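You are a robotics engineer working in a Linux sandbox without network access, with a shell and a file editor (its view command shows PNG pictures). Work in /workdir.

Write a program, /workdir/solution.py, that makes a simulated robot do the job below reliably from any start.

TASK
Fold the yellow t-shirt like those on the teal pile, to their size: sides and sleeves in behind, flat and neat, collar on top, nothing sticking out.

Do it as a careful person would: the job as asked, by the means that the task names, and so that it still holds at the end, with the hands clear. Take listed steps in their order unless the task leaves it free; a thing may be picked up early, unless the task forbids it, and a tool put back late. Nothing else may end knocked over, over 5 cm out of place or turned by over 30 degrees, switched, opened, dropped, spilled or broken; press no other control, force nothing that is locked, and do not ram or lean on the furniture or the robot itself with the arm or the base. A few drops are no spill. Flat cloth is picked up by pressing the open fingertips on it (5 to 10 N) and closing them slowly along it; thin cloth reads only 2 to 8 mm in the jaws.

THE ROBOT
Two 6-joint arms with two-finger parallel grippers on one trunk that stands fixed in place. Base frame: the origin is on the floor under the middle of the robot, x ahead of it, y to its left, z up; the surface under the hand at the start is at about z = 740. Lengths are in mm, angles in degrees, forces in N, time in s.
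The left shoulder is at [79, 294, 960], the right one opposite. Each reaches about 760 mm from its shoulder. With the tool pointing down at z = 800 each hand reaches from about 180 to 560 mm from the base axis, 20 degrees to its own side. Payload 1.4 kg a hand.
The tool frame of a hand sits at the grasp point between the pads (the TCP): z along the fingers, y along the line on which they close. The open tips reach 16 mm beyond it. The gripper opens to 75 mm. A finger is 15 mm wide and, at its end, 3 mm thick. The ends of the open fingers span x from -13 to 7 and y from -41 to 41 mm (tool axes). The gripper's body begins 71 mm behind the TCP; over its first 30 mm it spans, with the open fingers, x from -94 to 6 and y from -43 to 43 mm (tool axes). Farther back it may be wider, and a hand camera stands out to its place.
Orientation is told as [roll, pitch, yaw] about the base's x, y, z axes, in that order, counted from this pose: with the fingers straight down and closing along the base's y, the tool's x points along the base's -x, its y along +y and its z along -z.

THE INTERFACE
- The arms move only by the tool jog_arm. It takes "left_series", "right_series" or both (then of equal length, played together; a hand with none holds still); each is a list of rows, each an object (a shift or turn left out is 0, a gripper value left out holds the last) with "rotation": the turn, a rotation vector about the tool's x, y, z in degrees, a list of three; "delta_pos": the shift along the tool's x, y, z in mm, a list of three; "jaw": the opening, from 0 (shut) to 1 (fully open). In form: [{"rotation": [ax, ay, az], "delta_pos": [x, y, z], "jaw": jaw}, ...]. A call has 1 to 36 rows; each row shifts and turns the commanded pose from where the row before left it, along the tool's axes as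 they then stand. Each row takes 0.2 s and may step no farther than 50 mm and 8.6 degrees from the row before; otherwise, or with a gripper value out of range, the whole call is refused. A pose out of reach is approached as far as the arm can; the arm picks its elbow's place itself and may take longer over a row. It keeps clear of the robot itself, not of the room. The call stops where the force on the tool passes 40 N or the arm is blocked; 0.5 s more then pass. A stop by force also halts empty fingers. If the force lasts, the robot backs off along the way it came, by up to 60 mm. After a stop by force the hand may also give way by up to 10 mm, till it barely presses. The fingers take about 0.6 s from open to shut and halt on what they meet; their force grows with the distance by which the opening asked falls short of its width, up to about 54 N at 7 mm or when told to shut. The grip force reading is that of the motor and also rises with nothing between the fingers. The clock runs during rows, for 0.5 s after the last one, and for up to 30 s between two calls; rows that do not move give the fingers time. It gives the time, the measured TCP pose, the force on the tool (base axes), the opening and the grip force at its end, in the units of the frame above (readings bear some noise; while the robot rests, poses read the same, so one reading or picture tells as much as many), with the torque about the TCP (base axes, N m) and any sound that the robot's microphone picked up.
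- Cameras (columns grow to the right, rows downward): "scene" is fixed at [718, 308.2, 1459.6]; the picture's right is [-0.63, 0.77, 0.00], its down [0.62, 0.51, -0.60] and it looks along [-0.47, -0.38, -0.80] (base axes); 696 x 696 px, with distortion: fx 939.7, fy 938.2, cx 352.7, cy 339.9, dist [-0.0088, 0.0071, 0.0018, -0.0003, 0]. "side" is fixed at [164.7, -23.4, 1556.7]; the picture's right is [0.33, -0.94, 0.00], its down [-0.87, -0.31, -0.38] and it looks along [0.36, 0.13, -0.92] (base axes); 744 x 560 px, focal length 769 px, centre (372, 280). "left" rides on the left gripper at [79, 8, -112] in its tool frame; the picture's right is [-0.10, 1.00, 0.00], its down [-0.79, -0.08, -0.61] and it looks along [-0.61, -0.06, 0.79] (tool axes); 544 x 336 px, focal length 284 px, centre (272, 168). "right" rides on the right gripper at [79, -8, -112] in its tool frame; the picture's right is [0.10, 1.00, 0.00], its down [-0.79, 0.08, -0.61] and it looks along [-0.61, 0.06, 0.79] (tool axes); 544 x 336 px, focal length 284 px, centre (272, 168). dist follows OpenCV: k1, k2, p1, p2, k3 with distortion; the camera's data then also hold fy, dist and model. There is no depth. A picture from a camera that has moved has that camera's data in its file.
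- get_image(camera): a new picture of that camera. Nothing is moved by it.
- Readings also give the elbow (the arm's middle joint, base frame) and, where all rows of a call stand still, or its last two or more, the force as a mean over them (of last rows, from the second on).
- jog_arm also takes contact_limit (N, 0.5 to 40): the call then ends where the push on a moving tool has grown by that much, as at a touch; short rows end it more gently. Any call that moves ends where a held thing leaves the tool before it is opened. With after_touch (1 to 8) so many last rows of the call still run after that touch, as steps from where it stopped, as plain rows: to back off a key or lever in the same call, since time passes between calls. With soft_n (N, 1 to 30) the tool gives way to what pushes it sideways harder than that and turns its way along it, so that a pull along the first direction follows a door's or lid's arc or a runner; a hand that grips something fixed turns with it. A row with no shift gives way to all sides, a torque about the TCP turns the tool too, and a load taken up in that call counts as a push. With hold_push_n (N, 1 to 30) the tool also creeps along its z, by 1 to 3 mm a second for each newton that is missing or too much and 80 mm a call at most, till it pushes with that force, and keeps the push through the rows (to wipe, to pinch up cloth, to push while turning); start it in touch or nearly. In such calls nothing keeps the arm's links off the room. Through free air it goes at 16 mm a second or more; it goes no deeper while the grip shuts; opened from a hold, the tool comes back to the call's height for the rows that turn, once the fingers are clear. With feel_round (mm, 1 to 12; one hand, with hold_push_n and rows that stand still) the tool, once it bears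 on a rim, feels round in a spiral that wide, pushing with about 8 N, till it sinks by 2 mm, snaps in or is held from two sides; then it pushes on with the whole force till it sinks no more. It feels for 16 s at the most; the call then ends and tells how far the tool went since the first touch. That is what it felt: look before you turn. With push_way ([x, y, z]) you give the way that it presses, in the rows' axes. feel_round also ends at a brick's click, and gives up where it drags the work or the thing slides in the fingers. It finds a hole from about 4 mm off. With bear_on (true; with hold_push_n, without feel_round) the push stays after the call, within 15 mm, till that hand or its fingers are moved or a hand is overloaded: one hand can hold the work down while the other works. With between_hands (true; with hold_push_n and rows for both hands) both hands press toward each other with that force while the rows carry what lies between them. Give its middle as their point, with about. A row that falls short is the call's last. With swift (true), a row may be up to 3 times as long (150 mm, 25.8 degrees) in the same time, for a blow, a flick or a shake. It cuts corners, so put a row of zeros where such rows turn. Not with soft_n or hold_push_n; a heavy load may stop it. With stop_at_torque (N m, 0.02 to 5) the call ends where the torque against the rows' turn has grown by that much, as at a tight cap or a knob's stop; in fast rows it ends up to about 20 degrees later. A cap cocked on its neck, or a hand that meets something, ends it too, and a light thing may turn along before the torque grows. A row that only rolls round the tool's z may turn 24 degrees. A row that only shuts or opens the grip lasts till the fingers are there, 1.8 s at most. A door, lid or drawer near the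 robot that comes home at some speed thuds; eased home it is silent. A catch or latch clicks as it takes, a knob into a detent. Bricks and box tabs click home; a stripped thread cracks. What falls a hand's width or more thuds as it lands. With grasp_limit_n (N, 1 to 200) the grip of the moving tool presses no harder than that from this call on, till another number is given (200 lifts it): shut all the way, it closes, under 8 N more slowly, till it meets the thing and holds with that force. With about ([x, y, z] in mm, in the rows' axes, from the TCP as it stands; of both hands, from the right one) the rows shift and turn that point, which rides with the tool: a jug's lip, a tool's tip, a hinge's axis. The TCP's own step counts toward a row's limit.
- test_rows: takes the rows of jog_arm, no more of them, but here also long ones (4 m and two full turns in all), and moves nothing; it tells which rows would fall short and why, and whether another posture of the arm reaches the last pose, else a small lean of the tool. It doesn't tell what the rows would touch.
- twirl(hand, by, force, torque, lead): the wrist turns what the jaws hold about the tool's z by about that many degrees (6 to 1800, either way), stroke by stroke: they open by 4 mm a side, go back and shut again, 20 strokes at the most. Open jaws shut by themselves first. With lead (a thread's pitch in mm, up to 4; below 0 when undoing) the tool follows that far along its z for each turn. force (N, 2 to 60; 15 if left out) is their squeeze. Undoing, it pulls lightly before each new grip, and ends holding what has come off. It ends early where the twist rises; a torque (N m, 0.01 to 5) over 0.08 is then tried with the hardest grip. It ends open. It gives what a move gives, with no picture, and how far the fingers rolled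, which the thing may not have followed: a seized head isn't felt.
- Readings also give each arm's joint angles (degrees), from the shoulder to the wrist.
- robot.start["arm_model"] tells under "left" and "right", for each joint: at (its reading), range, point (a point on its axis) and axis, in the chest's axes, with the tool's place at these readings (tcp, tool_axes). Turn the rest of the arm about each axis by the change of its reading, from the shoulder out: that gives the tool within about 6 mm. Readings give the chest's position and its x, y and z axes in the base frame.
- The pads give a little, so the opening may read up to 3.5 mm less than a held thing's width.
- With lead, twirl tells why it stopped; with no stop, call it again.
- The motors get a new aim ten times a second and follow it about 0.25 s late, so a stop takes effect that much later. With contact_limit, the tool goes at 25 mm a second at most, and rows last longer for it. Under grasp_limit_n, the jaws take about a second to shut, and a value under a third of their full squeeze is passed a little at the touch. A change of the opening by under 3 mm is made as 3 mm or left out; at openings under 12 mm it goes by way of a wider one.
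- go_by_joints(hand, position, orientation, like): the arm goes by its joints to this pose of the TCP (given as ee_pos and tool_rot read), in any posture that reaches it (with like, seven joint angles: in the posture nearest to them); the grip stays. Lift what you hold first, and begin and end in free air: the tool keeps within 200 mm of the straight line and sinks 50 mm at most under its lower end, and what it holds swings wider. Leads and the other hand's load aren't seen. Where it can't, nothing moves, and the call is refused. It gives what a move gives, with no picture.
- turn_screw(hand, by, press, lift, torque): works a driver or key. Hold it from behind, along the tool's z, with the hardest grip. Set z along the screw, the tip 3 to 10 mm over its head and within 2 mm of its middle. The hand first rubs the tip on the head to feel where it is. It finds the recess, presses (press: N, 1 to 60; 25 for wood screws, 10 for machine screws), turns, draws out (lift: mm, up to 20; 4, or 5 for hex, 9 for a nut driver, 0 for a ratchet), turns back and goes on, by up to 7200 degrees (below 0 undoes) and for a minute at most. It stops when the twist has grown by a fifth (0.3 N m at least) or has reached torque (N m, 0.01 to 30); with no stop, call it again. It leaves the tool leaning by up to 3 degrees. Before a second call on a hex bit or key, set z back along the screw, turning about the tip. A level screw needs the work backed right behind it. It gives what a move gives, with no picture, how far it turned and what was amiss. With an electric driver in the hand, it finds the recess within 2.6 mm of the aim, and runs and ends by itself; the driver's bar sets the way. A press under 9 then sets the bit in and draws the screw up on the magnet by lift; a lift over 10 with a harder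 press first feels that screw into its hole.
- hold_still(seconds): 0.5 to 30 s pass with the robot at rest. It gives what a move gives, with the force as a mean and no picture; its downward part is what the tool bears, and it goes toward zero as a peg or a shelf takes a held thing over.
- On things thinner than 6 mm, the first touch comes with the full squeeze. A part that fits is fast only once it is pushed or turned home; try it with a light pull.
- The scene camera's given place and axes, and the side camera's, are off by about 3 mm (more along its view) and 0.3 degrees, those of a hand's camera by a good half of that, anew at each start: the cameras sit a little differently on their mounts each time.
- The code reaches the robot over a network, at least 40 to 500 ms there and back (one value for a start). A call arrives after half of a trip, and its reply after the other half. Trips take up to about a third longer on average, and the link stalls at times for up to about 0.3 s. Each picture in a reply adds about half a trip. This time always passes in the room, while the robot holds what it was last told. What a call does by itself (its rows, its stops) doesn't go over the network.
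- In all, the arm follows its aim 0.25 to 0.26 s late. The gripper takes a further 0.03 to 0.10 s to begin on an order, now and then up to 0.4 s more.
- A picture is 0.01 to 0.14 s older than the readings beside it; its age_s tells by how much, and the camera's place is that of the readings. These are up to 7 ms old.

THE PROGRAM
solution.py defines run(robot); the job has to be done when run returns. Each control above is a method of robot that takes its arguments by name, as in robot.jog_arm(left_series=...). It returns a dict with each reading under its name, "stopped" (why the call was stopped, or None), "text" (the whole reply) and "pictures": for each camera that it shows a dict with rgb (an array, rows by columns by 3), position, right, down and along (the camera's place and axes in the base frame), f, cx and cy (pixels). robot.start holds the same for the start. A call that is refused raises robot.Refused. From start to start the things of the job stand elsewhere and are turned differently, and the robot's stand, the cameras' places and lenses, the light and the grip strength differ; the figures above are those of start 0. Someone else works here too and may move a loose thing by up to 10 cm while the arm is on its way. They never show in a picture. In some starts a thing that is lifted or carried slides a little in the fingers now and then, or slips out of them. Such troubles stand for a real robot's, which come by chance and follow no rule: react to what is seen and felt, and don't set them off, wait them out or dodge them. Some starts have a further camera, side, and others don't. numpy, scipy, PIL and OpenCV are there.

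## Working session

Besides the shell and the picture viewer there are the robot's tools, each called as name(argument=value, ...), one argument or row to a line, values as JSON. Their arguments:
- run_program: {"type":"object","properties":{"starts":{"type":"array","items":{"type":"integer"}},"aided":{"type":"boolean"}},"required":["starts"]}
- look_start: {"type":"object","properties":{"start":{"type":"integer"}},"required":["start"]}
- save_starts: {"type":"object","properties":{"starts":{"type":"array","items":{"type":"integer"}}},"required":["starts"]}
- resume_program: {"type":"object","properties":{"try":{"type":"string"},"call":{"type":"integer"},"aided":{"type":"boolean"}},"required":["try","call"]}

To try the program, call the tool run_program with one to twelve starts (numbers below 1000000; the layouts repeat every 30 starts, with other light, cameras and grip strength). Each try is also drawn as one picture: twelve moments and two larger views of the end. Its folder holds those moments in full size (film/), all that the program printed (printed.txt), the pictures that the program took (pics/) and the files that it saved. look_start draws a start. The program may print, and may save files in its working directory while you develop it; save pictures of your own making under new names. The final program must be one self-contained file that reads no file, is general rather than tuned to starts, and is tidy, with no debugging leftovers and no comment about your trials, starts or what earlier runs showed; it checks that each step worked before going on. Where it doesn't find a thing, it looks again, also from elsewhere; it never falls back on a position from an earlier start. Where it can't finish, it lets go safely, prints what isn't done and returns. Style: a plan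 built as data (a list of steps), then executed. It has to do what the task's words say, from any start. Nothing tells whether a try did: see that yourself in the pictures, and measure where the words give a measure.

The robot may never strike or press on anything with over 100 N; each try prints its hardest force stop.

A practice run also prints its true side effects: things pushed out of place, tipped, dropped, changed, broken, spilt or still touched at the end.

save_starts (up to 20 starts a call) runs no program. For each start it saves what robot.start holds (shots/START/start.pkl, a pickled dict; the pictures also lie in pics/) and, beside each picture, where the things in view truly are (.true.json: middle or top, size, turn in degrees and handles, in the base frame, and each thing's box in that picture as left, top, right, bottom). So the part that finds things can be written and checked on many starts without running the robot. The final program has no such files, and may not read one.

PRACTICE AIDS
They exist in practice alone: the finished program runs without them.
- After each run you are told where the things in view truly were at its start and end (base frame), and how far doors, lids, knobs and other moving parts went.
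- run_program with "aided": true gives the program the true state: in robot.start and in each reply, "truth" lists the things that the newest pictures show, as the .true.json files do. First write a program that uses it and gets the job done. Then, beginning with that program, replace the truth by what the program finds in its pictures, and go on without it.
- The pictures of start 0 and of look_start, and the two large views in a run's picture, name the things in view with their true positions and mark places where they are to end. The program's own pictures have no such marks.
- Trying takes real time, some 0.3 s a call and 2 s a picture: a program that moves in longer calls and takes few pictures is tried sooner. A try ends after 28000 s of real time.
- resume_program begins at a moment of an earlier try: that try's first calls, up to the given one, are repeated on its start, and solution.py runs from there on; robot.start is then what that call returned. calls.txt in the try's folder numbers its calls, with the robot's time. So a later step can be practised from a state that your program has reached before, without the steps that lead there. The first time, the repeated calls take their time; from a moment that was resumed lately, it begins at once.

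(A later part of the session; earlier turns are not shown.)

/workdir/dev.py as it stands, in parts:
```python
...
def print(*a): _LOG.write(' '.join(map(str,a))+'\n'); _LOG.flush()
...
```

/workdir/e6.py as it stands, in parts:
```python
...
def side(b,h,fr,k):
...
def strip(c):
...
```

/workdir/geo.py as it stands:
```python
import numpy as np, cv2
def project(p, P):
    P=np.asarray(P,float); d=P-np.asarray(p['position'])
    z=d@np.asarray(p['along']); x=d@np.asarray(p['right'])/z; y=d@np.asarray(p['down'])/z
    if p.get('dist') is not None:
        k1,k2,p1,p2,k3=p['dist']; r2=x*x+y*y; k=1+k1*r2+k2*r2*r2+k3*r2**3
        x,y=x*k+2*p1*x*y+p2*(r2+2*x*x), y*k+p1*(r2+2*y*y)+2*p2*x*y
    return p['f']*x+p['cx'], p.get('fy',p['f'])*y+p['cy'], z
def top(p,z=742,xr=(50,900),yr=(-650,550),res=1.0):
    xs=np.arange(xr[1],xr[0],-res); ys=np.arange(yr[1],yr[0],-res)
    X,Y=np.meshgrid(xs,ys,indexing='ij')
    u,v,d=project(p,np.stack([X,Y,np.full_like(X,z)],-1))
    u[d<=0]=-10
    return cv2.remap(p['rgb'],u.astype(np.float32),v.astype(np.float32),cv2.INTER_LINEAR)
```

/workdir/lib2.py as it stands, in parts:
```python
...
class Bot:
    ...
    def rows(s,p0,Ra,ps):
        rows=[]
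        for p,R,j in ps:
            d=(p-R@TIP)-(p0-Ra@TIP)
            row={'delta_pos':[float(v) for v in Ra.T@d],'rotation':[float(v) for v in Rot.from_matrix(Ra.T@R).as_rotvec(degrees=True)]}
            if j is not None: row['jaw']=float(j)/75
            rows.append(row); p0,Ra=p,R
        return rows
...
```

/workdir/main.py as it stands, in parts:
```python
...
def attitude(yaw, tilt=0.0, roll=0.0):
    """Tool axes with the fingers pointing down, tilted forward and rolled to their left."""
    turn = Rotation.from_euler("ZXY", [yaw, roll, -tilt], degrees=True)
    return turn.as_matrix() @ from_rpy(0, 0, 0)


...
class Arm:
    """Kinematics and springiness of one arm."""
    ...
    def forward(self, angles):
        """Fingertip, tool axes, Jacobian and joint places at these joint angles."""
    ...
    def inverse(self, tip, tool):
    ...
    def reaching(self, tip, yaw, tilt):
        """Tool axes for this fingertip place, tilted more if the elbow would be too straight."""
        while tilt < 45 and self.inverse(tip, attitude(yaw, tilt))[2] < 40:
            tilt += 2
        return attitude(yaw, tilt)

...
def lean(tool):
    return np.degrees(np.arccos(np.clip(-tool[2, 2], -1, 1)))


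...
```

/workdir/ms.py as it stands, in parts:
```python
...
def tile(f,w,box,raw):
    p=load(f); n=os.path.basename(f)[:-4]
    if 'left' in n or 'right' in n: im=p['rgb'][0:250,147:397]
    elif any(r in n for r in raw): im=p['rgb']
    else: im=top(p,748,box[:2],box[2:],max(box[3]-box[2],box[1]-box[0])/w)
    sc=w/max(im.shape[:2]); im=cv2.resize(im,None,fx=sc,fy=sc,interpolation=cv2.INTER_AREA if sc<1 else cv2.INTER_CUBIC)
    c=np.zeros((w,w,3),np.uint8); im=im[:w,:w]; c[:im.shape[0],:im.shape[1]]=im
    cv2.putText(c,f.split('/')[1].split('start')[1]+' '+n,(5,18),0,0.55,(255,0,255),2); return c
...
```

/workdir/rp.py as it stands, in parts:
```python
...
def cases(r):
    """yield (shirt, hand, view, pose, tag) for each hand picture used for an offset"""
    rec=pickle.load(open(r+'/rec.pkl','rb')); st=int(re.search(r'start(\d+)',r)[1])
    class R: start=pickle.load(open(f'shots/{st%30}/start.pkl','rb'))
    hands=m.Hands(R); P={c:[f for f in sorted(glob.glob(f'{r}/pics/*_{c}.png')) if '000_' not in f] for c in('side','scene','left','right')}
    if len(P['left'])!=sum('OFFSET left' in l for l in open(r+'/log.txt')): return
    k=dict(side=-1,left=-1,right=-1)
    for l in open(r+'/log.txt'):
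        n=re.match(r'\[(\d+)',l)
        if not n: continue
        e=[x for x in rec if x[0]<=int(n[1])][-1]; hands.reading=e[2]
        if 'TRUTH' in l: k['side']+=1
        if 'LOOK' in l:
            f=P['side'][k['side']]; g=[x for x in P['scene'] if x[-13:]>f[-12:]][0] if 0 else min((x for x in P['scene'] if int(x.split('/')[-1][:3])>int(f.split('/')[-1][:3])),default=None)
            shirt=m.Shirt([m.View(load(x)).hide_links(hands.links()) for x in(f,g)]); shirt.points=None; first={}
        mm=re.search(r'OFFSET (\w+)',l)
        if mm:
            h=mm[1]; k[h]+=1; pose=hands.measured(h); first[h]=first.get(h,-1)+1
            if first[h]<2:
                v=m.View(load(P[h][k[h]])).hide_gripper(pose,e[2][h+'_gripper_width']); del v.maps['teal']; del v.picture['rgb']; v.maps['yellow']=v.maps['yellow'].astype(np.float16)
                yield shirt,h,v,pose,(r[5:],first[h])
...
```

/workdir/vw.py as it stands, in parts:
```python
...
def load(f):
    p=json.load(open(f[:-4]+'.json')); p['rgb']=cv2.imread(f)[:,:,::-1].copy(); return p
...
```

View /workdir/view/z.png

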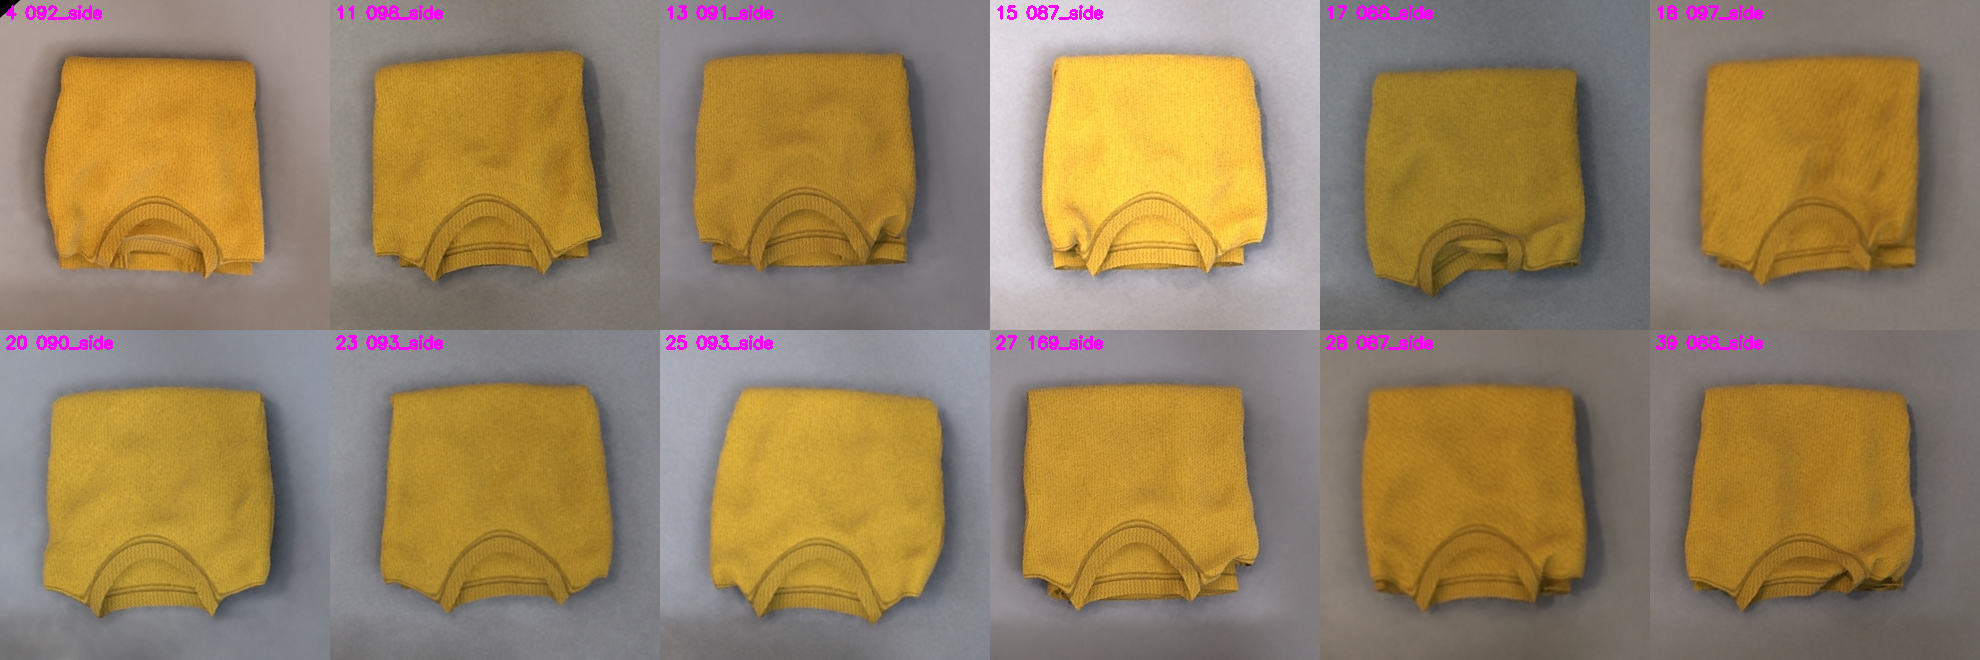

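```bash
cd /workdir && awk '/LOOK/{c++} c>=4 && c<6' runs/021_start27/log.txt | cut -c1-230 | grep -v TRUTH | head -60
```

```text
[36] LOOK ('right',) [262.0, 3.0] -1.7 seen 0.95 like 0.950 L [150, 147, 188, 226, 140] R [84, 86, 88, 79, 96] s 5 392 rect [328.0, 387.0]
[37 264s t=61.3] pinch:506 l cmd=[550.0, 298.0, 865.0] tip=[548.5, 298.4, 864.7] rot=[-0.0, -10.0, 31.0] F=[-10.0, 1.0, -2.0] w=38.9 g=0.1
[37 264s t=61.3] pinch:506 r cmd=[286.0, 49.0, 865.0] tip=[287.6, 46.5, 866.3] rot=[0.0, -0.0, -2.0] F=[1.0, 1.0, 0.0] w=40.3 g=0.0
[38 267s t=62.7] set_down:483 l cmd=[550.0, 208.0, 761.0] tip=[551.9, 207.9, 764.3] rot=[-0.0, -10.0, 31.0] F=[7.0, -2.0, -1.0] w=38.9 g=0.0
[38 267s t=62.7] set_down:483 r cmd=[286.0, 139.0, 757.0] tip=[283.9, 135.0, 755.0] rot=[-1.0, 0.0, -2.0] F=[1.0, 1.0, -1.0] w=40.3 g=0.0
[40] OFFSET left 0 [2.0, 5.0] tip [552.0, 208.0, 764.0]
[41] OFFSET right 0 [10.0, -21.0] tip [284.0, 135.0, 755.0]
[42 273s t=64.3] set_down:491 l cmd=[546.0, 204.0, 761.0] tip=[543.7, 205.1, 756.2] rot=[0.0, -9.0, 31.0] F=[8.0, -0.0, -1.0] w=38.9 g=0.1
[42 273s t=64.3] set_down:491 r cmd=[278.0, 165.0, 757.0] tip=[279.4, 167.0, 760.3] rot=[1.0, -0.0, -2.0] F=[-4.0, -6.0, 0.0] w=40.3 g=0.1
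[43 279s t=65.3] touch:248 l cmd=[546.0, 204.0, 740.0] tip=[547.6, 203.1, 743.9] rot=[-1.0, -10.0, 31.0] F=[-2.0, 0.0, 1.0] w=38.9 g=0.1
[43 279s t=65.3] touch:248 r cmd=[278.0, 165.0, 738.0] tip=[275.0, 161.1, 748.1] rot=[-0.0, 0.0, -2.0] F=[-4.0, -6.0, 2.0] w=40.1 g=0.0
[44] OFFSET left 0 [3.0, 6.0] tip [548.0, 203.0, 744.0]
[45] OFFSET right 0 [7.0, -29.0] tip [275.0, 161.0, 748.0]
[46 290s t=66.7] set_down:491 l cmd=[545.0, 203.0, 761.0] tip=[541.3, 203.3, 755.2] rot=[0.0, -9.0, 31.0] F=[4.0, -1.0, -1.0] w=38.9 g=0.0
[46 290s t=66.7] set_down:491 r cmd=[281.0, 172.0, 757.0] tip=[288.5, 184.7, 759.4] rot=[5.0, -2.0, -2.0] F=[-3.0, -5.0, 0.0] w=40.3 g=0.2
  !! right hand out of reach, approached as far as the arm can: row 2 (row 2: the arm can't take that pose from this posture; short by 7.0 mm and 0.0 degrees)
[47 300s t=67.9] touch:248 l cmd=[545.0, 203.0, 740.0] tip=[544.8, 202.0, 743.7] rot=[-0.0, -10.0, 31.0] F=[-0.0, 1.0, 0.0] w=38.9 g=0.1
[47 300s t=67.9] touch:248 r cmd=[281.0, 172.0, 738.0] tip=[281.9, 175.4, 746.1] rot=[2.0, -1.0, -2.0] F=[-13.0, -25.0, 4.0] w=40.3 g=1.0
  !! right hand out of reach, approached as far as the arm can: row 3 (row 3: the arm can't take that pose from this posture; short by 7.0 mm and 2.0 degrees)
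[48] OFFSET left 0 [3.0, 6.0] tip [545.0, 202.0, 744.0]
[49] OFFSET right 0 [6.0, -30.0] tip [282.0, 175.0, 746.0]
[50 312s t=69.2] set_down:491 l cmd=[547.0, 203.0, 761.0] tip=[542.3, 202.4, 753.9] rot=[0.0, -9.0, 31.0] F=[-3.0, 1.0, -0.0] w=38.9 g=0.1
[50 312s t=69.2] set_down:491 r cmd=[280.0, 169.0, 757.0] tip=[280.4, 171.9, 742.8] rot=[1.0, -0.0, -2.0] F=[-2.0, -6.0, 0.0] w=40.3 g=0.1
  !! right hand out of reach, approached as far as the arm can: row 2 (row 2: the arm can't take that pose from this posture; short by 4.0 mm and 2.0 degrees)
[51 319s t=70.3] touch:248 l cmd=[547.0, 203.0, 740.0] tip=[547.9, 201.2, 744.0] rot=[-1.0, -10.0, 31.0] F=[0.0, 0.0, 2.0] w=38.9 g=0.0
[51 319s t=70.3] touch:248 r cmd=[280.0, 169.0, 738.0] tip=[283.2, 175.7, 747.2] rot=[2.0, -1.0, -2.0] F=[-4.0, -7.0, 4.0] w=40.3 g=0.1
[52] OFFSET left 0 [2.0, 6.0] tip [548.0, 201.0, 744.0]
[53] OFFSET right 0 [5.0, -30.0] tip [283.0, 176.0, 747.0]
[54 330s t=71.6] pinch:518 l cmd=[537.0, 192.0, 711.0] tip=[547.4, 201.0, 743.1] rot=[-1.0, -10.0, 31.0] F=[1.0, 0.0, 1.0] w=38.9 g=0.0
[54 330s t=71.6] pinch:518 r cmd=[279.0, 142.0, 714.0] tip=[283.2, 175.8, 747.4] rot=[2.0, -1.0, -2.0] F=[-4.0, -7.0, 3.0] w=40.3 g=0.6
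  !! right hand out of reach, approached as far as the arm can: row 1 (row 1: joint 4 at its end (1 is at the shoulder); short by 8.0 mm and 1.0 degrees)
[55 337s t=72.4] pinch:518 l cmd=[537.0, 192.0, 711.0] tip=[547.3, 200.9, 741.6] rot=[-0.0, -10.0, 31.0] F=[-1.0, 1.0, 2.0] w=38.9 g=0.1
[55 337s t=72.4] pinch:518 r cmd=[279.0, 142.0, 714.0] tip=[282.3, 174.8, 745.9] rot=[2.0, -1.0, -2.0] F=[-6.0, -9.0, 4.0] w=40.3 g=0.3
  !! right hand out of reach, approached as far as the arm can: row 1 (row 1: joint 4 at its end (1 is at the shoulder); short by 9.0 mm and 3.0 degrees)
[56 343s t=73.2] pinch:518 l cmd=[537.0, 192.0, 711.0] tip=[547.1, 201.0, 741.1] rot=[0.0, -10.0, 31.0] F=[-8.0, 2.0, 4.0] w=38.9 g=0.1
[56 343s t=73.2] pinch:518 r cmd=[279.0, 142.0, 714.0] tip=[284.5, 177.4, 749.8] rot=[3.0, -1.0, -2.0] F=[-5.0, -8.0, 2.0] w=40.3 g=0.4
  !! right hand out of reach, approached as far as the arm can: row 1 (row 1: joint 4 at its end (1 is at the shoulder); short by 13.0 mm and 3.0 degrees)
[57 350s t=74.2] pinch:518 l cmd=[537.0, 192.0, 711.0] tip=[547.2, 201.1, 740.9] rot=[-0.0, -10.0, 31.0] F=[1.0, 0.0, 5.0] w=38.9 g=0.1
[57 350s t=74.2] pinch:518 r cmd=[279.0, 142.0, 714.0] tip=[281.0, 173.1, 743.1] rot=[1.0, -1.0, -2.0] F=[-2.0, -6.0, 6.0] w=40.3 g=0.0
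  !! right hand out of reach, approached as far as the arm can: row 1 (row 1: joint 4 at its end (1 is at the shoulder); short by 19.0 mm and 4.0 degrees)
fold the left side in: a hand could not reach its place
[58 389s t=79.8] let_go:678 l cmd=[534.0, 204.0, 721.0] tip=[548.2, 200.3, 740.9] rot=[-0.0, -10.0, 31.0] F=[-0.0, 0.0, 5.0] w=29.8 g=0.1
[58 389s t=79.8] let_go:678 r cmd=[281.0, 173.0, 743.0] tip=[282.8, 175.2, 746.3] rot=[2.0, -1.0, -2.0] F=[-4.0, -10.0, 5.0] w=30.2 g=0.4
[59 399s t=81.0] park:237 l cmd=[270.0, 480.0, 930.0] tip=[532.0, 250.9, 835.4] rot=[2.0, -8.0, 30.0] F=[-7.0, 1.0, -2.0] w=29.8 g=0.1
[59 399s t=81.0] park:237 r cmd=[270.0, -480.0, 930.0] tip=[291.2, 155.0, 822.4] rot=[2.0, -2.0, -2.0] F=[3.0, 5.0, -2.0] w=30.0 g=0.1
  !! right hand out of reach, approached as far as the arm can: row 3 (row 3: joint 4 at its end (1 is at the shoulder); short by 12.0 mm and 0.0 degrees)
[60 405s t=84.9] park:237 l cmd=[270.0, 480.0, 930.0] tip=[269.9, 479.2, 927.0] rot=[0.0, 0.0, 30.0] F=[3.0, 2.0, -0.0] w=29.8 g=0.1
[60 405s t=84.9] park:237 r cmd=[270.0, -480.0, 930.0] tip=[269.3, -490.1, 1020.6] rot=[-10.0, -3.0, -29.0] F=[-2.0, 3.0, -2.0] w=30.0 g=0.0
  !! right hand out of reach, approached as far as the arm can: row 16 (row 16: joint 4 at its end (1 is at the shoulder); short by 11.0 mm and 1.0 degrees)
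[61 407s t=86.3] park:237 l cmd=[270.0, 480.0, 930.0] tip=[269.8, 479.3, 927.0] rot=[0.0, 0.0, 30.0] F=[0.0, 0.0, -2.0] w=29.8 g=0.1
[61 407s t=86.3] park:237 r cmd=[270.0, -480.0, 930.0] tip=[258.9, -474.4, 934.9] rot=[-0.0, 2.0, -30.0] F=[1.0, 0.0, 2.0] w=30.0 g=0.0
[62 408s t=87.4] park:237 l cmd=[270.0, 480.0, 930.0] tip=[269.8, 479.4, 927.0] rot=[0.0, 0.0, 30.0] F=[0.0, -0.0, -1.0] w=29.8 g=0.0
[62 408s t=87.4] park:237 r cmd=[270.0, -480.0, 930.0] tip=[267.9, -478.7, 928.3] rot=[0.0, 1.0, -30.0] F=[-2.0, 2.0, -1.0] w=30.0 g=0.1
[64] LOOK ('right',) [260.0, 7.0] -2.0 seen 0.95 like 0.951 L [150, 148, 190, 225, 138] R [83, 87, 89, 80, 96] s 4 391 rect [328.0, 386.0]
[65 413s t=91.6] pinch:506 l cmd=[548.0, 303.0, 865.0] tip=[546.6, 303.1, 866.9] rot=[-0.0, -10.0, 30.0] F=[5.0, 1.0, -1.0] w=38.9 g=0.1
[65 413s t=91.6] pinch:506 r cmd=[285.0, 53.0, 865.0] tip=[289.5, 52.6, 865.6] rot=[1.0, -0.0, -2.0] F=[-3.0, -4.0, -1.0] w=40.1 g=0.1
[66 415s t=93.0] set_down:483 l cmd=[548.0, 213.0, 761.0] tip=[548.2, 212.7, 765.1] rot=[-1.0, -10.0, 30.0] F=[-1.0, 0.0, 0.0] w=38.9 g=0.0
[66 415s t=93.0] set_down:483 r cmd=[285.0, 143.0, 757.0] tip=[284.5, 140.7, 754.3] rot=[-0.0, 1.0, -2.0] F=[2.0, 3.0, -1.0] w=40.1 g=0.0
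[68] OFFSET left 0 [3.0, 5.0] tip [548.0, 213.0, 765.0]
[69] OFFSET right 0 [10.0, -22.0] tip [285.0, 141.0, 754.0]
```

```bash
cd /workdir && cat vw.py; ls runs/021_start17; tail -5 runs/021_start17/printed.txt | cut -c1-600; cat runs/021_start17/pics/088_side.true.json 2>/dev/null | head -c 1500; ls runs/021_start17/pics | tail -8
```

```text
import sys,json,glob,numpy as np,cv2,os
from geo import *
def load(f):
    p=json.load(open(f[:-4]+'.json')); p['rgb']=cv2.imread(f)[:,:,::-1].copy(); return p
def sheet(run,sel=None,out='view/sheet.png',cols=4,w=450,box=(120,780,-330,400),raw=('left','right')):
    ims=[]
    for f in sorted(glob.glob(run+'/pics/*.png')):
        n=os.path.basename(f)[:-4]
        if n.startswith('000') and not (sel and n in sel): continue
        if sel and not any(s in n for s in sel): continue
        p=load(f)
        if any(r in n for r in raw): im=p['rgb']
        else: im=top(p,745,box[:2],box[2:],max(box[3]-box[2],box[1]-box[0])/w)
        sc=w/max(im.shape[:2]); im=cv2.resize(im,None,fx=sc,fy=sc,interpolation=cv2.INTER_AREA)
        h=int(w*0.92); c=np.zeros((h,w,3),np.uint8); im=im[:h,:w]; c[:im.shape[0],:im.shape[1]]=im
        cv2.putText(c,n,(5,20),0,0.6,(255,0,255),2); ims.append(c)
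    while len(ims)%cols: ims.append(np.zeros_like(ims[0]))
    cv2.imwrite(out,np.vstack([np.hstack(ims[i:i+cols]) for i in range(0,len(ims),cols)])[:,:,::-1])
if __name__=='__main__':
    import argparse
    a=argparse.ArgumentParser(); a.add_argument('run'); a.add_argument('-s',nargs='*'); a.add_argument('-c',type=int,default=4); a.add_argument('-w',type=int,default=450); a.add_argument('-b',nargs=4,type=int,default=(120,780,-330,400)); a.add_argument('-r',nargs='*',default=('left','right')); a.add_argument('-o',default='view/sheet.png')
    a=a.parse_args(); sheet(a.run,a.s,a.o,a.c,a.w,a.b,a.r)
calls.txt
film
film.png
log.txt
pics
printed.txt
rec.pkl
solution.py
076_scene.json
076_scene.png
078_side.json
078_side.png
088_side.json
088_side.png
089_scene.json
089_scene.png
```

```bash
cd /workdir && for s in 4 11 13 15 17 18 20 23 25 27 28 39; do grep TRUTH runs/021_start$s/log.txt | tail -1 | python3 -c "
import sys,re,numpy as np
l=sys.stdin.read(); v=[float(x) for x in re.findall(r'-?\d+\.?\d*',l.split('TRUTH')[1])]; c=np.array(v[4:16]).reshape(4,3); print($s,v[:4],c.round().tolist(),v[16:])"; done; cat shots/17/pics/*side.true.json | python3 -c "
import sys,json
d=json.load(sys.stdin)
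for t in (d if isinstance(d,list) else d.get('things',d)): print(t)" | cut -c1-700
cat > fin2.py <<'E'
import sys,glob,re,numpy as np,cv2
from vw import *
rs=sorted(glob.glob('runs/'+sys.argv[1]+'*'),key=lambda r:int(re.search(r'start(\d+)',r)[1])); w=int(sys.argv[2]) if len(sys.argv)>2 else 320
k=int(sys.argv[3]) if len(sys.argv)>3 else -1
T=[]
for r in rs:
    f=sorted(glob.glob(r+'/pics/*scene.png'))[k]; p=load(f); c=proj(p,np.array([[355,5,760.]]))[0]; x,y=c.astype(int)
    im=cv2.resize(p['rgb'][max(y-135,0):y+135,max(x-150,0):x+150],(w,int(w*.9)),interpolation=cv2.INTER_CUBIC); cv2.putText(im,re.search(r'start(\d+)',r)[1],(5,18),0,0.55,(255,0,255),2); T.append(im)
while len(T)%6: T.append(T[0]*0)
cv2.imwrite('view/z.png',np.vstack([np.hstack(T[i:i+6]) for i in range(0,len(T),6)])[:,:,::-1])
E
cat geo.py
```

```text
4 [774.0, 364.0, 14.0, 754.0] [[268.0, -22.0, 750.0], [272.0, 41.0, 754.0], [366.0, 61.0, 752.0], [367.0, 10.0, 747.0]] [286.0, 17.0, 746.0]
11 [774.0, 364.0, 8.0, 753.0] [[279.0, -22.0, 753.0], [274.0, 29.0, 752.0], [352.0, 22.0, 745.0], [355.0, -1.0, 745.0]] [272.0, 6.0, 748.0]
13 [779.0, 363.0, 13.0, 753.0] [[272.0, -18.0, 756.0], [271.0, 54.0, 752.0], [352.0, 35.0, 748.0], [340.0, 8.0, 748.0]] [280.0, 8.0, 746.0]
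15 [774.0, 361.0, 5.0, 753.0] [[270.0, -22.0, 751.0], [273.0, 35.0, 750.0], [325.0, 28.0, 747.0], [330.0, -44.0, 750.0]] [271.0, 6.0, 750.0]
17 [778.0, 353.0, 8.0, 753.0] [[275.0, -32.0, 754.0], [271.0, 43.0, 750.0], [343.0, 27.0, 748.0], [330.0, 2.0, 750.0]] [277.0, 4.0, 747.0]
18 [780.0, 363.0, 2.0, 753.0] [[274.0, -38.0, 750.0], [276.0, 33.0, 751.0], [346.0, 25.0, 744.0], [345.0, -26.0, 755.0]] [269.0, 1.0, 748.0]
20 [773.0, 359.0, 0.0, 752.0] [[283.0, -31.0, 752.0], [280.0, 32.0, 750.0], [310.0, 41.0, 750.0], [340.0, -19.0, 753.0]] [264.0, 7.0, 743.0]
23 [772.0, 364.0, 1.0, 752.0] [[284.0, -24.0, 752.0], [285.0, 41.0, 749.0], [313.0, 27.0, 745.0], [340.0, 4.0, 747.0]] [271.0, -7.0, 745.0]
25 [776.0, 359.0, -5.0, 753.0] [[284.0, -34.0, 750.0], [282.0, 28.0, 750.0], [328.0, 15.0, 752.0], [333.0, -54.0, 749.0]] [263.0, 10.0, 742.0]
27 [769.0, 365.0, 15.0, 752.0] [[276.0, -23.0, 755.0], [292.0, 35.0, 749.0], [352.0, 27.0, 751.0], [337.0, 9.0, 750.0]] [273.0, 16.0, 747.0]
28 [778.0, 360.0, 7.0, 753.0] [[271.0, -24.0, 754.0], [280.0, 45.0, 751.0], [345.0, 14.0, 750.0], [346.0, -14.0, 764.0]] [267.0, 3.0, 748.0]
39 [779.0, 366.0, 14.0, 753.0] [[282.0, -25.0, 756.0], [285.0, 64.0, 753.0], [325.0, 68.0, 753.0], [347.0, 10.0, 750.0]] [276.0, 16.0, 747.0]
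{'name': 'yellow t-shirt', 'centre': [505.0, 2.0, 742.0], 'corners': [[273.0, 107.0, 742.0], [335.0, -188.0, 742.0], [651.0, -202.0, 743.0], [556.0, 248.0, 743.0]], 'top_z': 748.0, 'own_corners': [[335.0, -188.0, 742.0], [273.0, 107.0, 742.0], [556.0, 248.0, 743.0], [651.0, -202.0, 743.0]], 'lies_open': 1.0, 'neck': [681.0, 39.0, 742.0], 'box': [250, 109, 548, 436]}
{'name': 'folded teal t-shirt', 'centre': [395.0, -397.0, 770.0], 'size': [180.0, 199.0, 20.0], 'yaw': -92.0, 'tilt': 0, 'foot_top_z': [760.0, 781.0], 'box': [650, 417, 702, 541]}
{'name': 'folded teal t-shirt', 'centre': [401.0, -393.0, 750.0], 'size': [180.0, 199.0, 20.0], 'yaw': -95.0, 'tilt': 0, 'foot_top_z': [737.0, 762.0], 'box': [637, 400, 702, 542]}
import numpy as np, cv2
def project(p, P):
    P=np.asarray(P,float); d=P-np.asarray(p['position'])
    z=d@np.asarray(p['along']); x=d@np.asarray(p['right'])/z; y=d@np.asarray(p['down'])/z
    if p.get('dist') is not None:
        k1,k2,p1,p2,k3=p['dist']; r2=x*x+y*y; k=1+k1*r2+k2*r2*r2+k3*r2**3
        x,y=x*k+2*p1*x*y+p2*(r2+2*x*x), y*k+p1*(r2+2*y*y)+2*p2*x*y
    return p['f']*x+p['cx'], p.get('fy',p['f'])*y+p['cy'], z
def top(p,z=742,xr=(50,900),yr=(-650,550),res=1.0):
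    xs=np.arange(xr[1],xr[0],-res); ys=np.arange(yr[1],yr[0],-res)
    X,Y=np.meshgrid(xs,ys,indexing='ij')
    u,v,d=project(p,np.stack([X,Y,np.full_like(X,z)],-1))
    u[d<=0]=-10
    return cv2.remap(p['rgb'],u.astype(np.float32),v.astype(np.float32),cv2.INTER_LINEAR)
```

```bash
cd /workdir && sed -i 's/c=proj(p,np.array(\[\[355,5,760.\]\]))\[0\]; x,y=c.astype(int)/x,y,_=map(int,project(p,[355,5,760.]))/' fin2.py && python3 fin2.py 021 330
```

```text
(no output)
```

View /workdir/view/z.png

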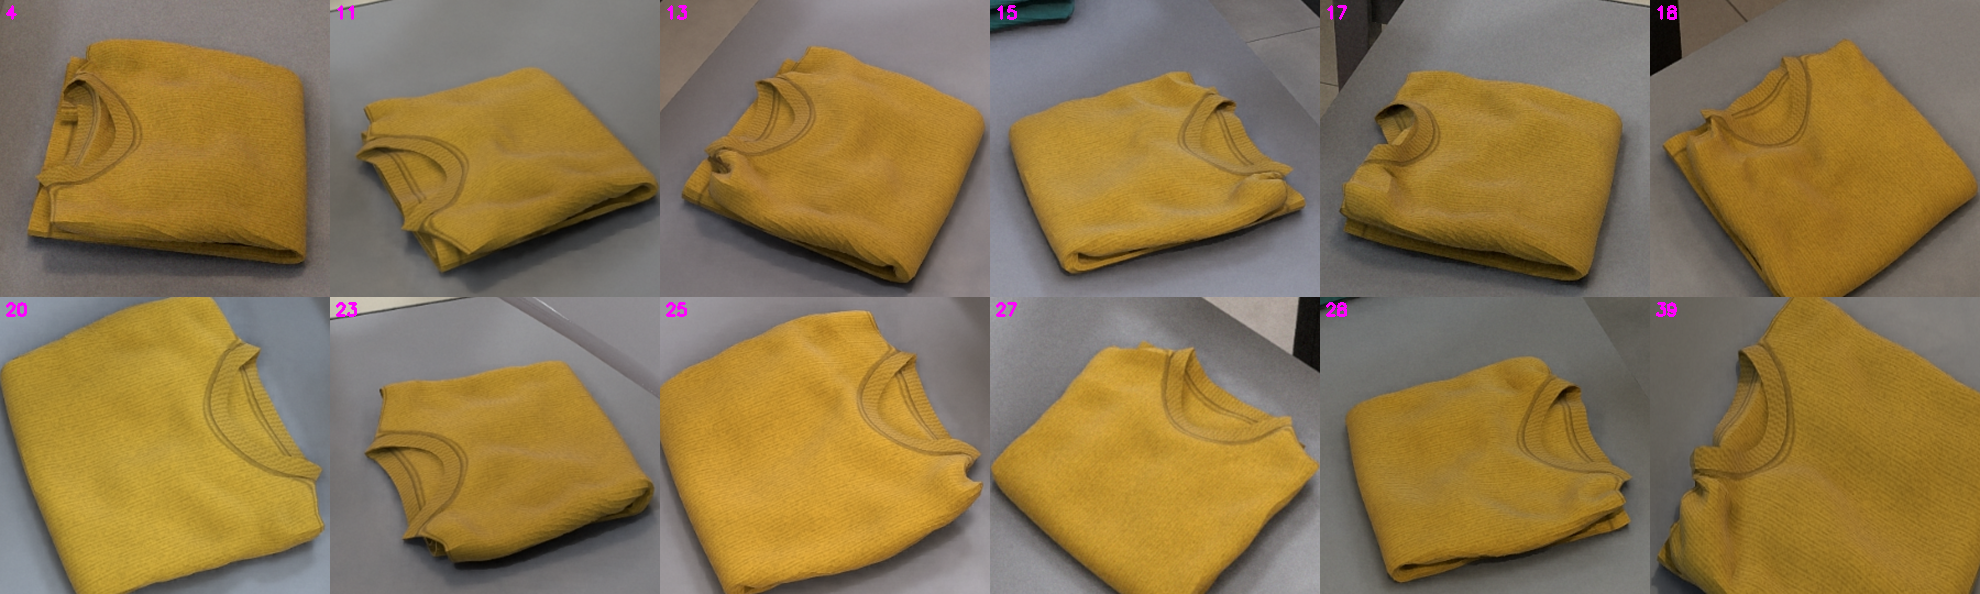

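```bash
cd /workdir && cat > st.py <<'E'
import sys,glob,re,numpy as np,cv2
from ms import tile
# the side picture of the last look in a stage
rs=sorted(glob.glob('runs/'+sys.argv[1]+'*'),key=lambda r:int(re.search(r'start(\d+)',r)[1])); stage=sys.argv[2]; which=[int(a) for a in sys.argv[3:]] or [-1]
T={k:[] for k in which}
for r in rs:
    ns=[]
    for l in open(r+'/log.txt'):
        m=re.search(r'\[(\d+)\] LOOK \((.*?)\)',l)
        if m and ''.join(x.strip(" '")[:1] for x in m[2].split(','))==stage: ns.append(int(m[1]))
    for k in which:
        if not ns or not -len(ns)<=k<len(ns): T[k].append(None); continue
        f=[f for f in sorted(glob.glob(r+'/pics/*side.png')) if int(f.split('/')[-1][:3])<=ns[k]][-1]
        T[k].append(tile(f,300,(215,505,-145,145),()) if 'c' in stage else tile(f,420,(245,665,-210,210),())[:,90:330] if stage=='lr' else tile(f,320,(235,685,-190,260),()))
z=next(t for k in which for t in T[k] if t is not None)*0; rows=[]
for i in range(0,len(rs),6):
    for k in which:
        t=[z if a is None else a for a in T[k][i:i+6]]; rows.append(np.hstack(t+[z]*(6-len(t))))
cv2.imwrite('view/z.png',np.vstack(rows)[:,:,::-1])
E
python3 st.py 021 lr
```

```text
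(no output)
```

View /workdir/view/z.png

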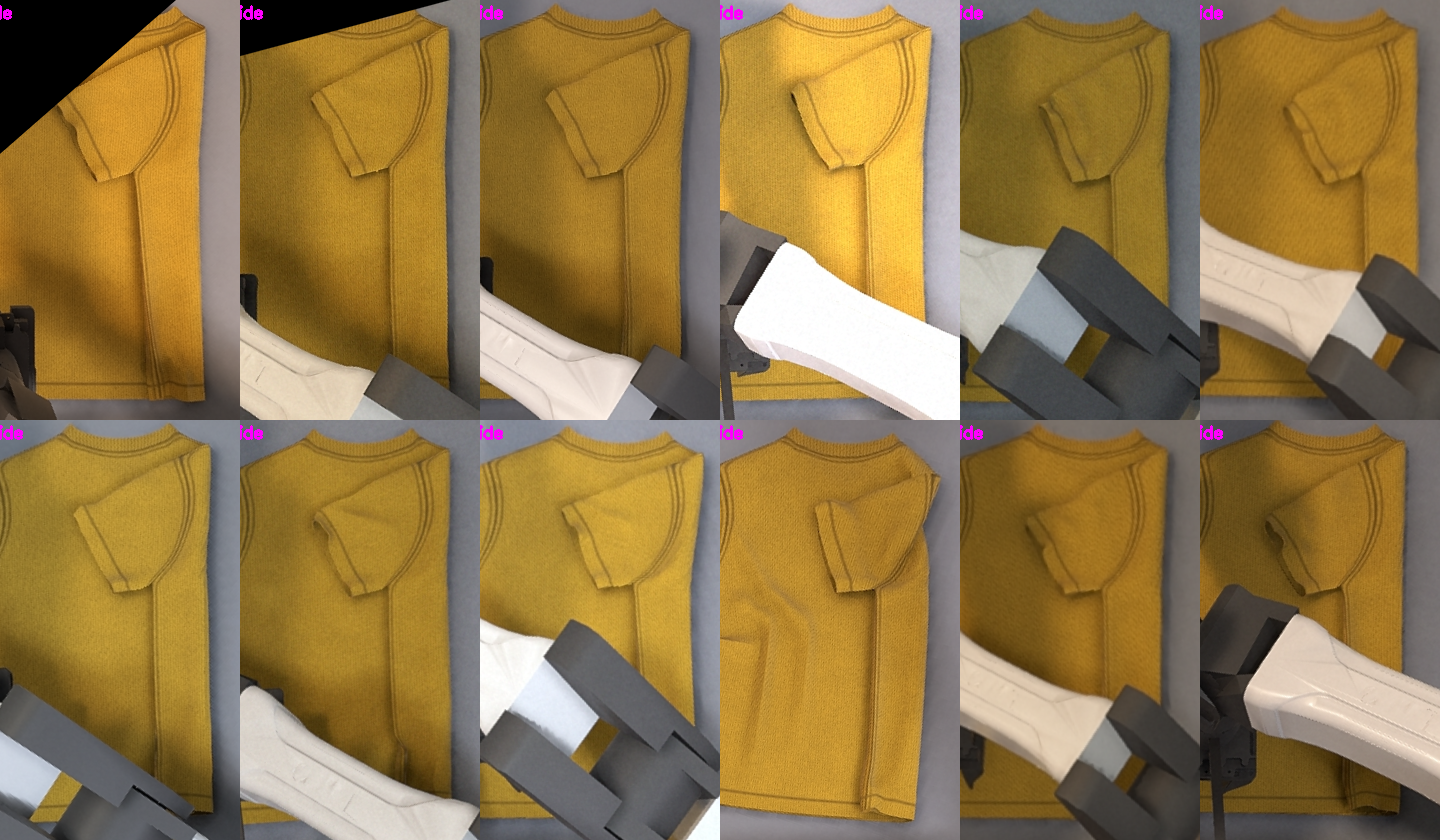

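```bash
cd /workdir && grep LOOK runs/021_start17/log.txt | cut -c1-40; ls runs/021_start17/pics/*side.png | xargs -n1 basename | tr '\n' ' '; tail -3 runs/021_start17/calls.txt | cut -c1-100
```

```text
[3] LOOK () [303.0, -40.0] 12.0 seen 0.9
[11] LOOK () [267.0, 9.0] -0.7 seen 0.98
[28] LOOK ('right',) [263.0, 3.0] -0.7 s
[45] LOOK ('left', 'right') [257.0, 8.0]
[62] LOOK ('left', 'right', 'collar') [4
[73] LOOK ('left', 'right', 'collar') [4
000_side.png 002_side.png 005_side.png 012_side.png 017_side.png 033_side.png 038_side.png 054_side.png 059_side.png 075_side.png 078_side.png 088_side.png 71 113.8 s jog_arm
72 114.0 s get_image
73 114.2 s get_image
```

```bash
cd /workdir && python3 - <<'E'
s=open('st.py').read()
s=s.replace("    ns=[]\n","    ns=[]; c=0\n").replace("        m=re.search","        c+='TRUTH' in l or 'SIDEPIC' in l\n        m=re.search").replace("ns.append(int(m[1]))","ns.append(c)").replace("""f=[f for f in sorted(glob.glob(r+'/pics/*side.png')) if int(f.split('/')[-1][:3])<=ns[k]][-1]""","f=sorted(glob.glob(r+'/pics/*side.png'))[ns[k]]")
open('st.py','w').write(s)
E
python3 st.py 021 lr
```

```text
(no output)
```

View /workdir/view/z.png

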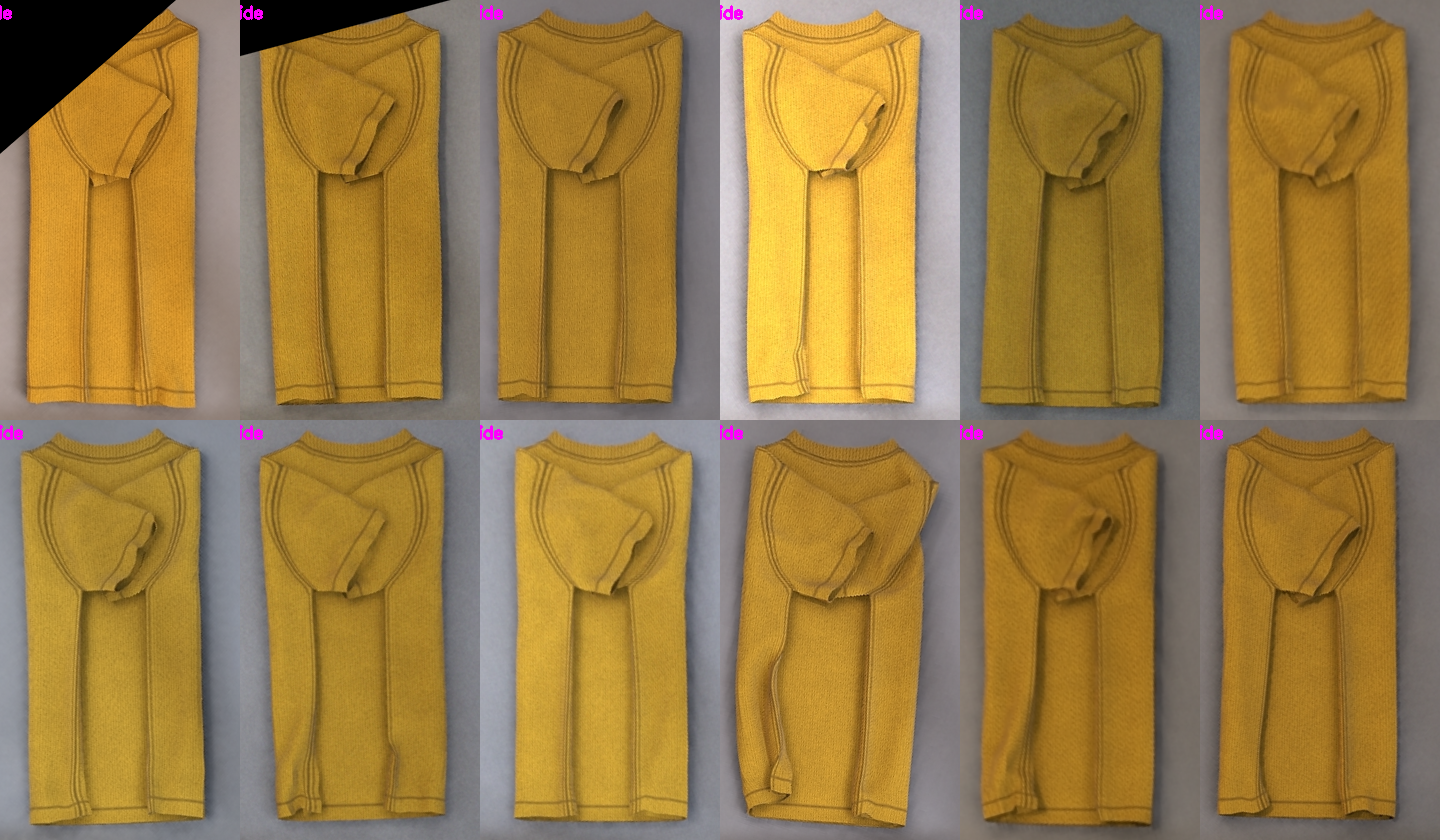

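```bash
cd /workdir && cat > t1.py <<'E'
import pickle,numpy as np
from main import *
st=pickle.load(open('shots/0/start.pkl','rb'))
arm=Arm(st['arm_model']['left'],np.array(st['chest position']))
for y1 in (45,55,60,70,80):
  for x in (630,645,660):
    tip=np.array([x,80.,742]); t=arm.reaching(tip,-y1,20); a=arm.inverse(tip,t); print(y1,x,round(lean(t)),a.round(),np.round(np.linalg.norm(arm.forward(a)[0]-tip),1))
print(arm.limits)
arm=Arm(st['arm_model']['right'],np.array(st['chest position']))
for y in (140,160,175,190):
  for roll in (0,5,10):
   for tilt in (0,8):
    tip=np.array([282,y,742.]); t=attitude(0,tilt,roll); a=arm.inverse(tip,t); print(y,roll,tilt,a.round(),np.round(np.linalg.norm(arm.forward(a)[0]-tip),1))
print(arm.limits)
E
python3 t1.py; grep -h "set_down.* l " runs/021_start{11,20,39}/log.txt | awk '{print $6,$7,$8,$12,$13,$14}' | grep "cmd=\[6"
```

```text
45 630 32 [ 19.  74.  41.  36.  76. -23.] 0.0
45 645 36 [ 18.  74.  42.  31.  74. -23.] 0.0
45 660 40 [ 17.  75.  42.  26.  72. -23.] 0.0
55 630 36 [ 17.  72.  46.  32.  69. -32.] 0.0
55 645 40 [ 16.  74.  45.  29.  66. -32.] 0.0
55 660 44 [ 15.  75.  43.  25.  63. -31.] 0.1
60 630 38 [ 16.  73.  45.  33.  65. -37.] 0.0
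60 645 42 [ 15.  74.  43.  30.  62. -37.] 0.0
60 660 46 [ 14.  77.  40.  27.  59. -36.] 0.0
70 630 44 [ 14.  74.  44.  34.  55. -47.] 0.0
70 645 46 [ 13.  80.  34.  37.  53. -47.] 0.0
70 660 46 [ 13.  96.   2.  54.  53. -47.] 17.8
80 630 46 [ 12.  91.  11.  57.  48. -59.] 1.3
80 645 46 [ 12.  85.  22.  51.  48. -59.] 16.5
80 660 46 [ 12.  91.  10.  57.  48. -59.] 27.6
[[-148.  173.]
 [ -88.  118.]
 [   2.  175.]
 [ -88.   88.]
 [   2.  178.]
 [-118.  118.]]
140 0 0 [59. 70. 46. 64. 90. 59.] 0.1
140 0 8 [61. 63. 58. 55. 97. 61.] 0.0
140 5 0 [58. 64. 59. 53. 87. 58.] 0.0
140 5 8 [60. 58. 69. 45. 95. 60.] 0.0
140 10 0 [57. 59. 69. 44. 85. 57.] 0.0
140 10 8 [59. 54. 77. 36. 92. 60.] 0.1
160 0 0 [60. 79. 27. 74. 90. 60.] 0.0
160 0 8 [62. 69. 46. 61. 97. 62.] 0.0
160 5 0 [59. 69. 48. 59. 87. 59.] 0.1
160 5 8 [62. 63. 59. 50. 95. 62.] 0.0
160 10 0 [58. 63. 60. 48. 85. 59.] 0.0
160 10 8 [61. 58. 70. 40. 92. 61.] 0.0
175 0 0 [61. 92.  2. 86. 90. 61.] 11.0
175 0 8 [63. 76. 32. 68. 97. 63.] 0.1
175 5 0 [60. 75. 36. 65. 87. 60.] 0.0
175 5 8 [62. 67. 51. 54. 95. 62.] 0.1
175 10 0 [59. 67. 52. 52. 85. 59.] 0.0
175 10 8 [62. 61. 63. 43. 92. 62.] 0.0
190 0 0 [62. 89.  8. 83. 90. 62.] 20.9
190 0 8 [64. 92.  2. 84. 97. 64.] 19.7
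190 5 0 [61. 88.  9. 78. 88. 61.] 2.8
190 5 8 [63. 72. 40. 59. 95. 63.] 0.0
190 10 0 [60. 72. 42. 57. 85. 60.] 0.0
190 10 8 [62. 65. 56. 47. 92. 63.] 0.0
[[-148.  173.]
 [ -88.  118.]
 [   2.  175.]
 [ -88.   88.]
 [   2.  178.]
 [-118.  118.]]
cmd=[624.0, 89.0, 770.0] rot=[0.0, -33.0, -43.0]
cmd=[621.0, 84.0, 770.0] rot=[-0.0, -32.0, -43.0]
cmd=[615.0, 81.0, 770.0] rot=[-1.0, -31.0, -43.0]
cmd=[620.0, 86.0, 770.0] rot=[0.0, -32.0, -44.0]
cmd=[621.0, 82.0, 770.0] rot=[0.0, -32.0, -44.0]
cmd=[627.0, 80.0, 770.0] rot=[-0.0, -32.0, -46.0]
cmd=[630.0, 85.0, 770.0] rot=[-0.0, -32.0, -45.0]
```

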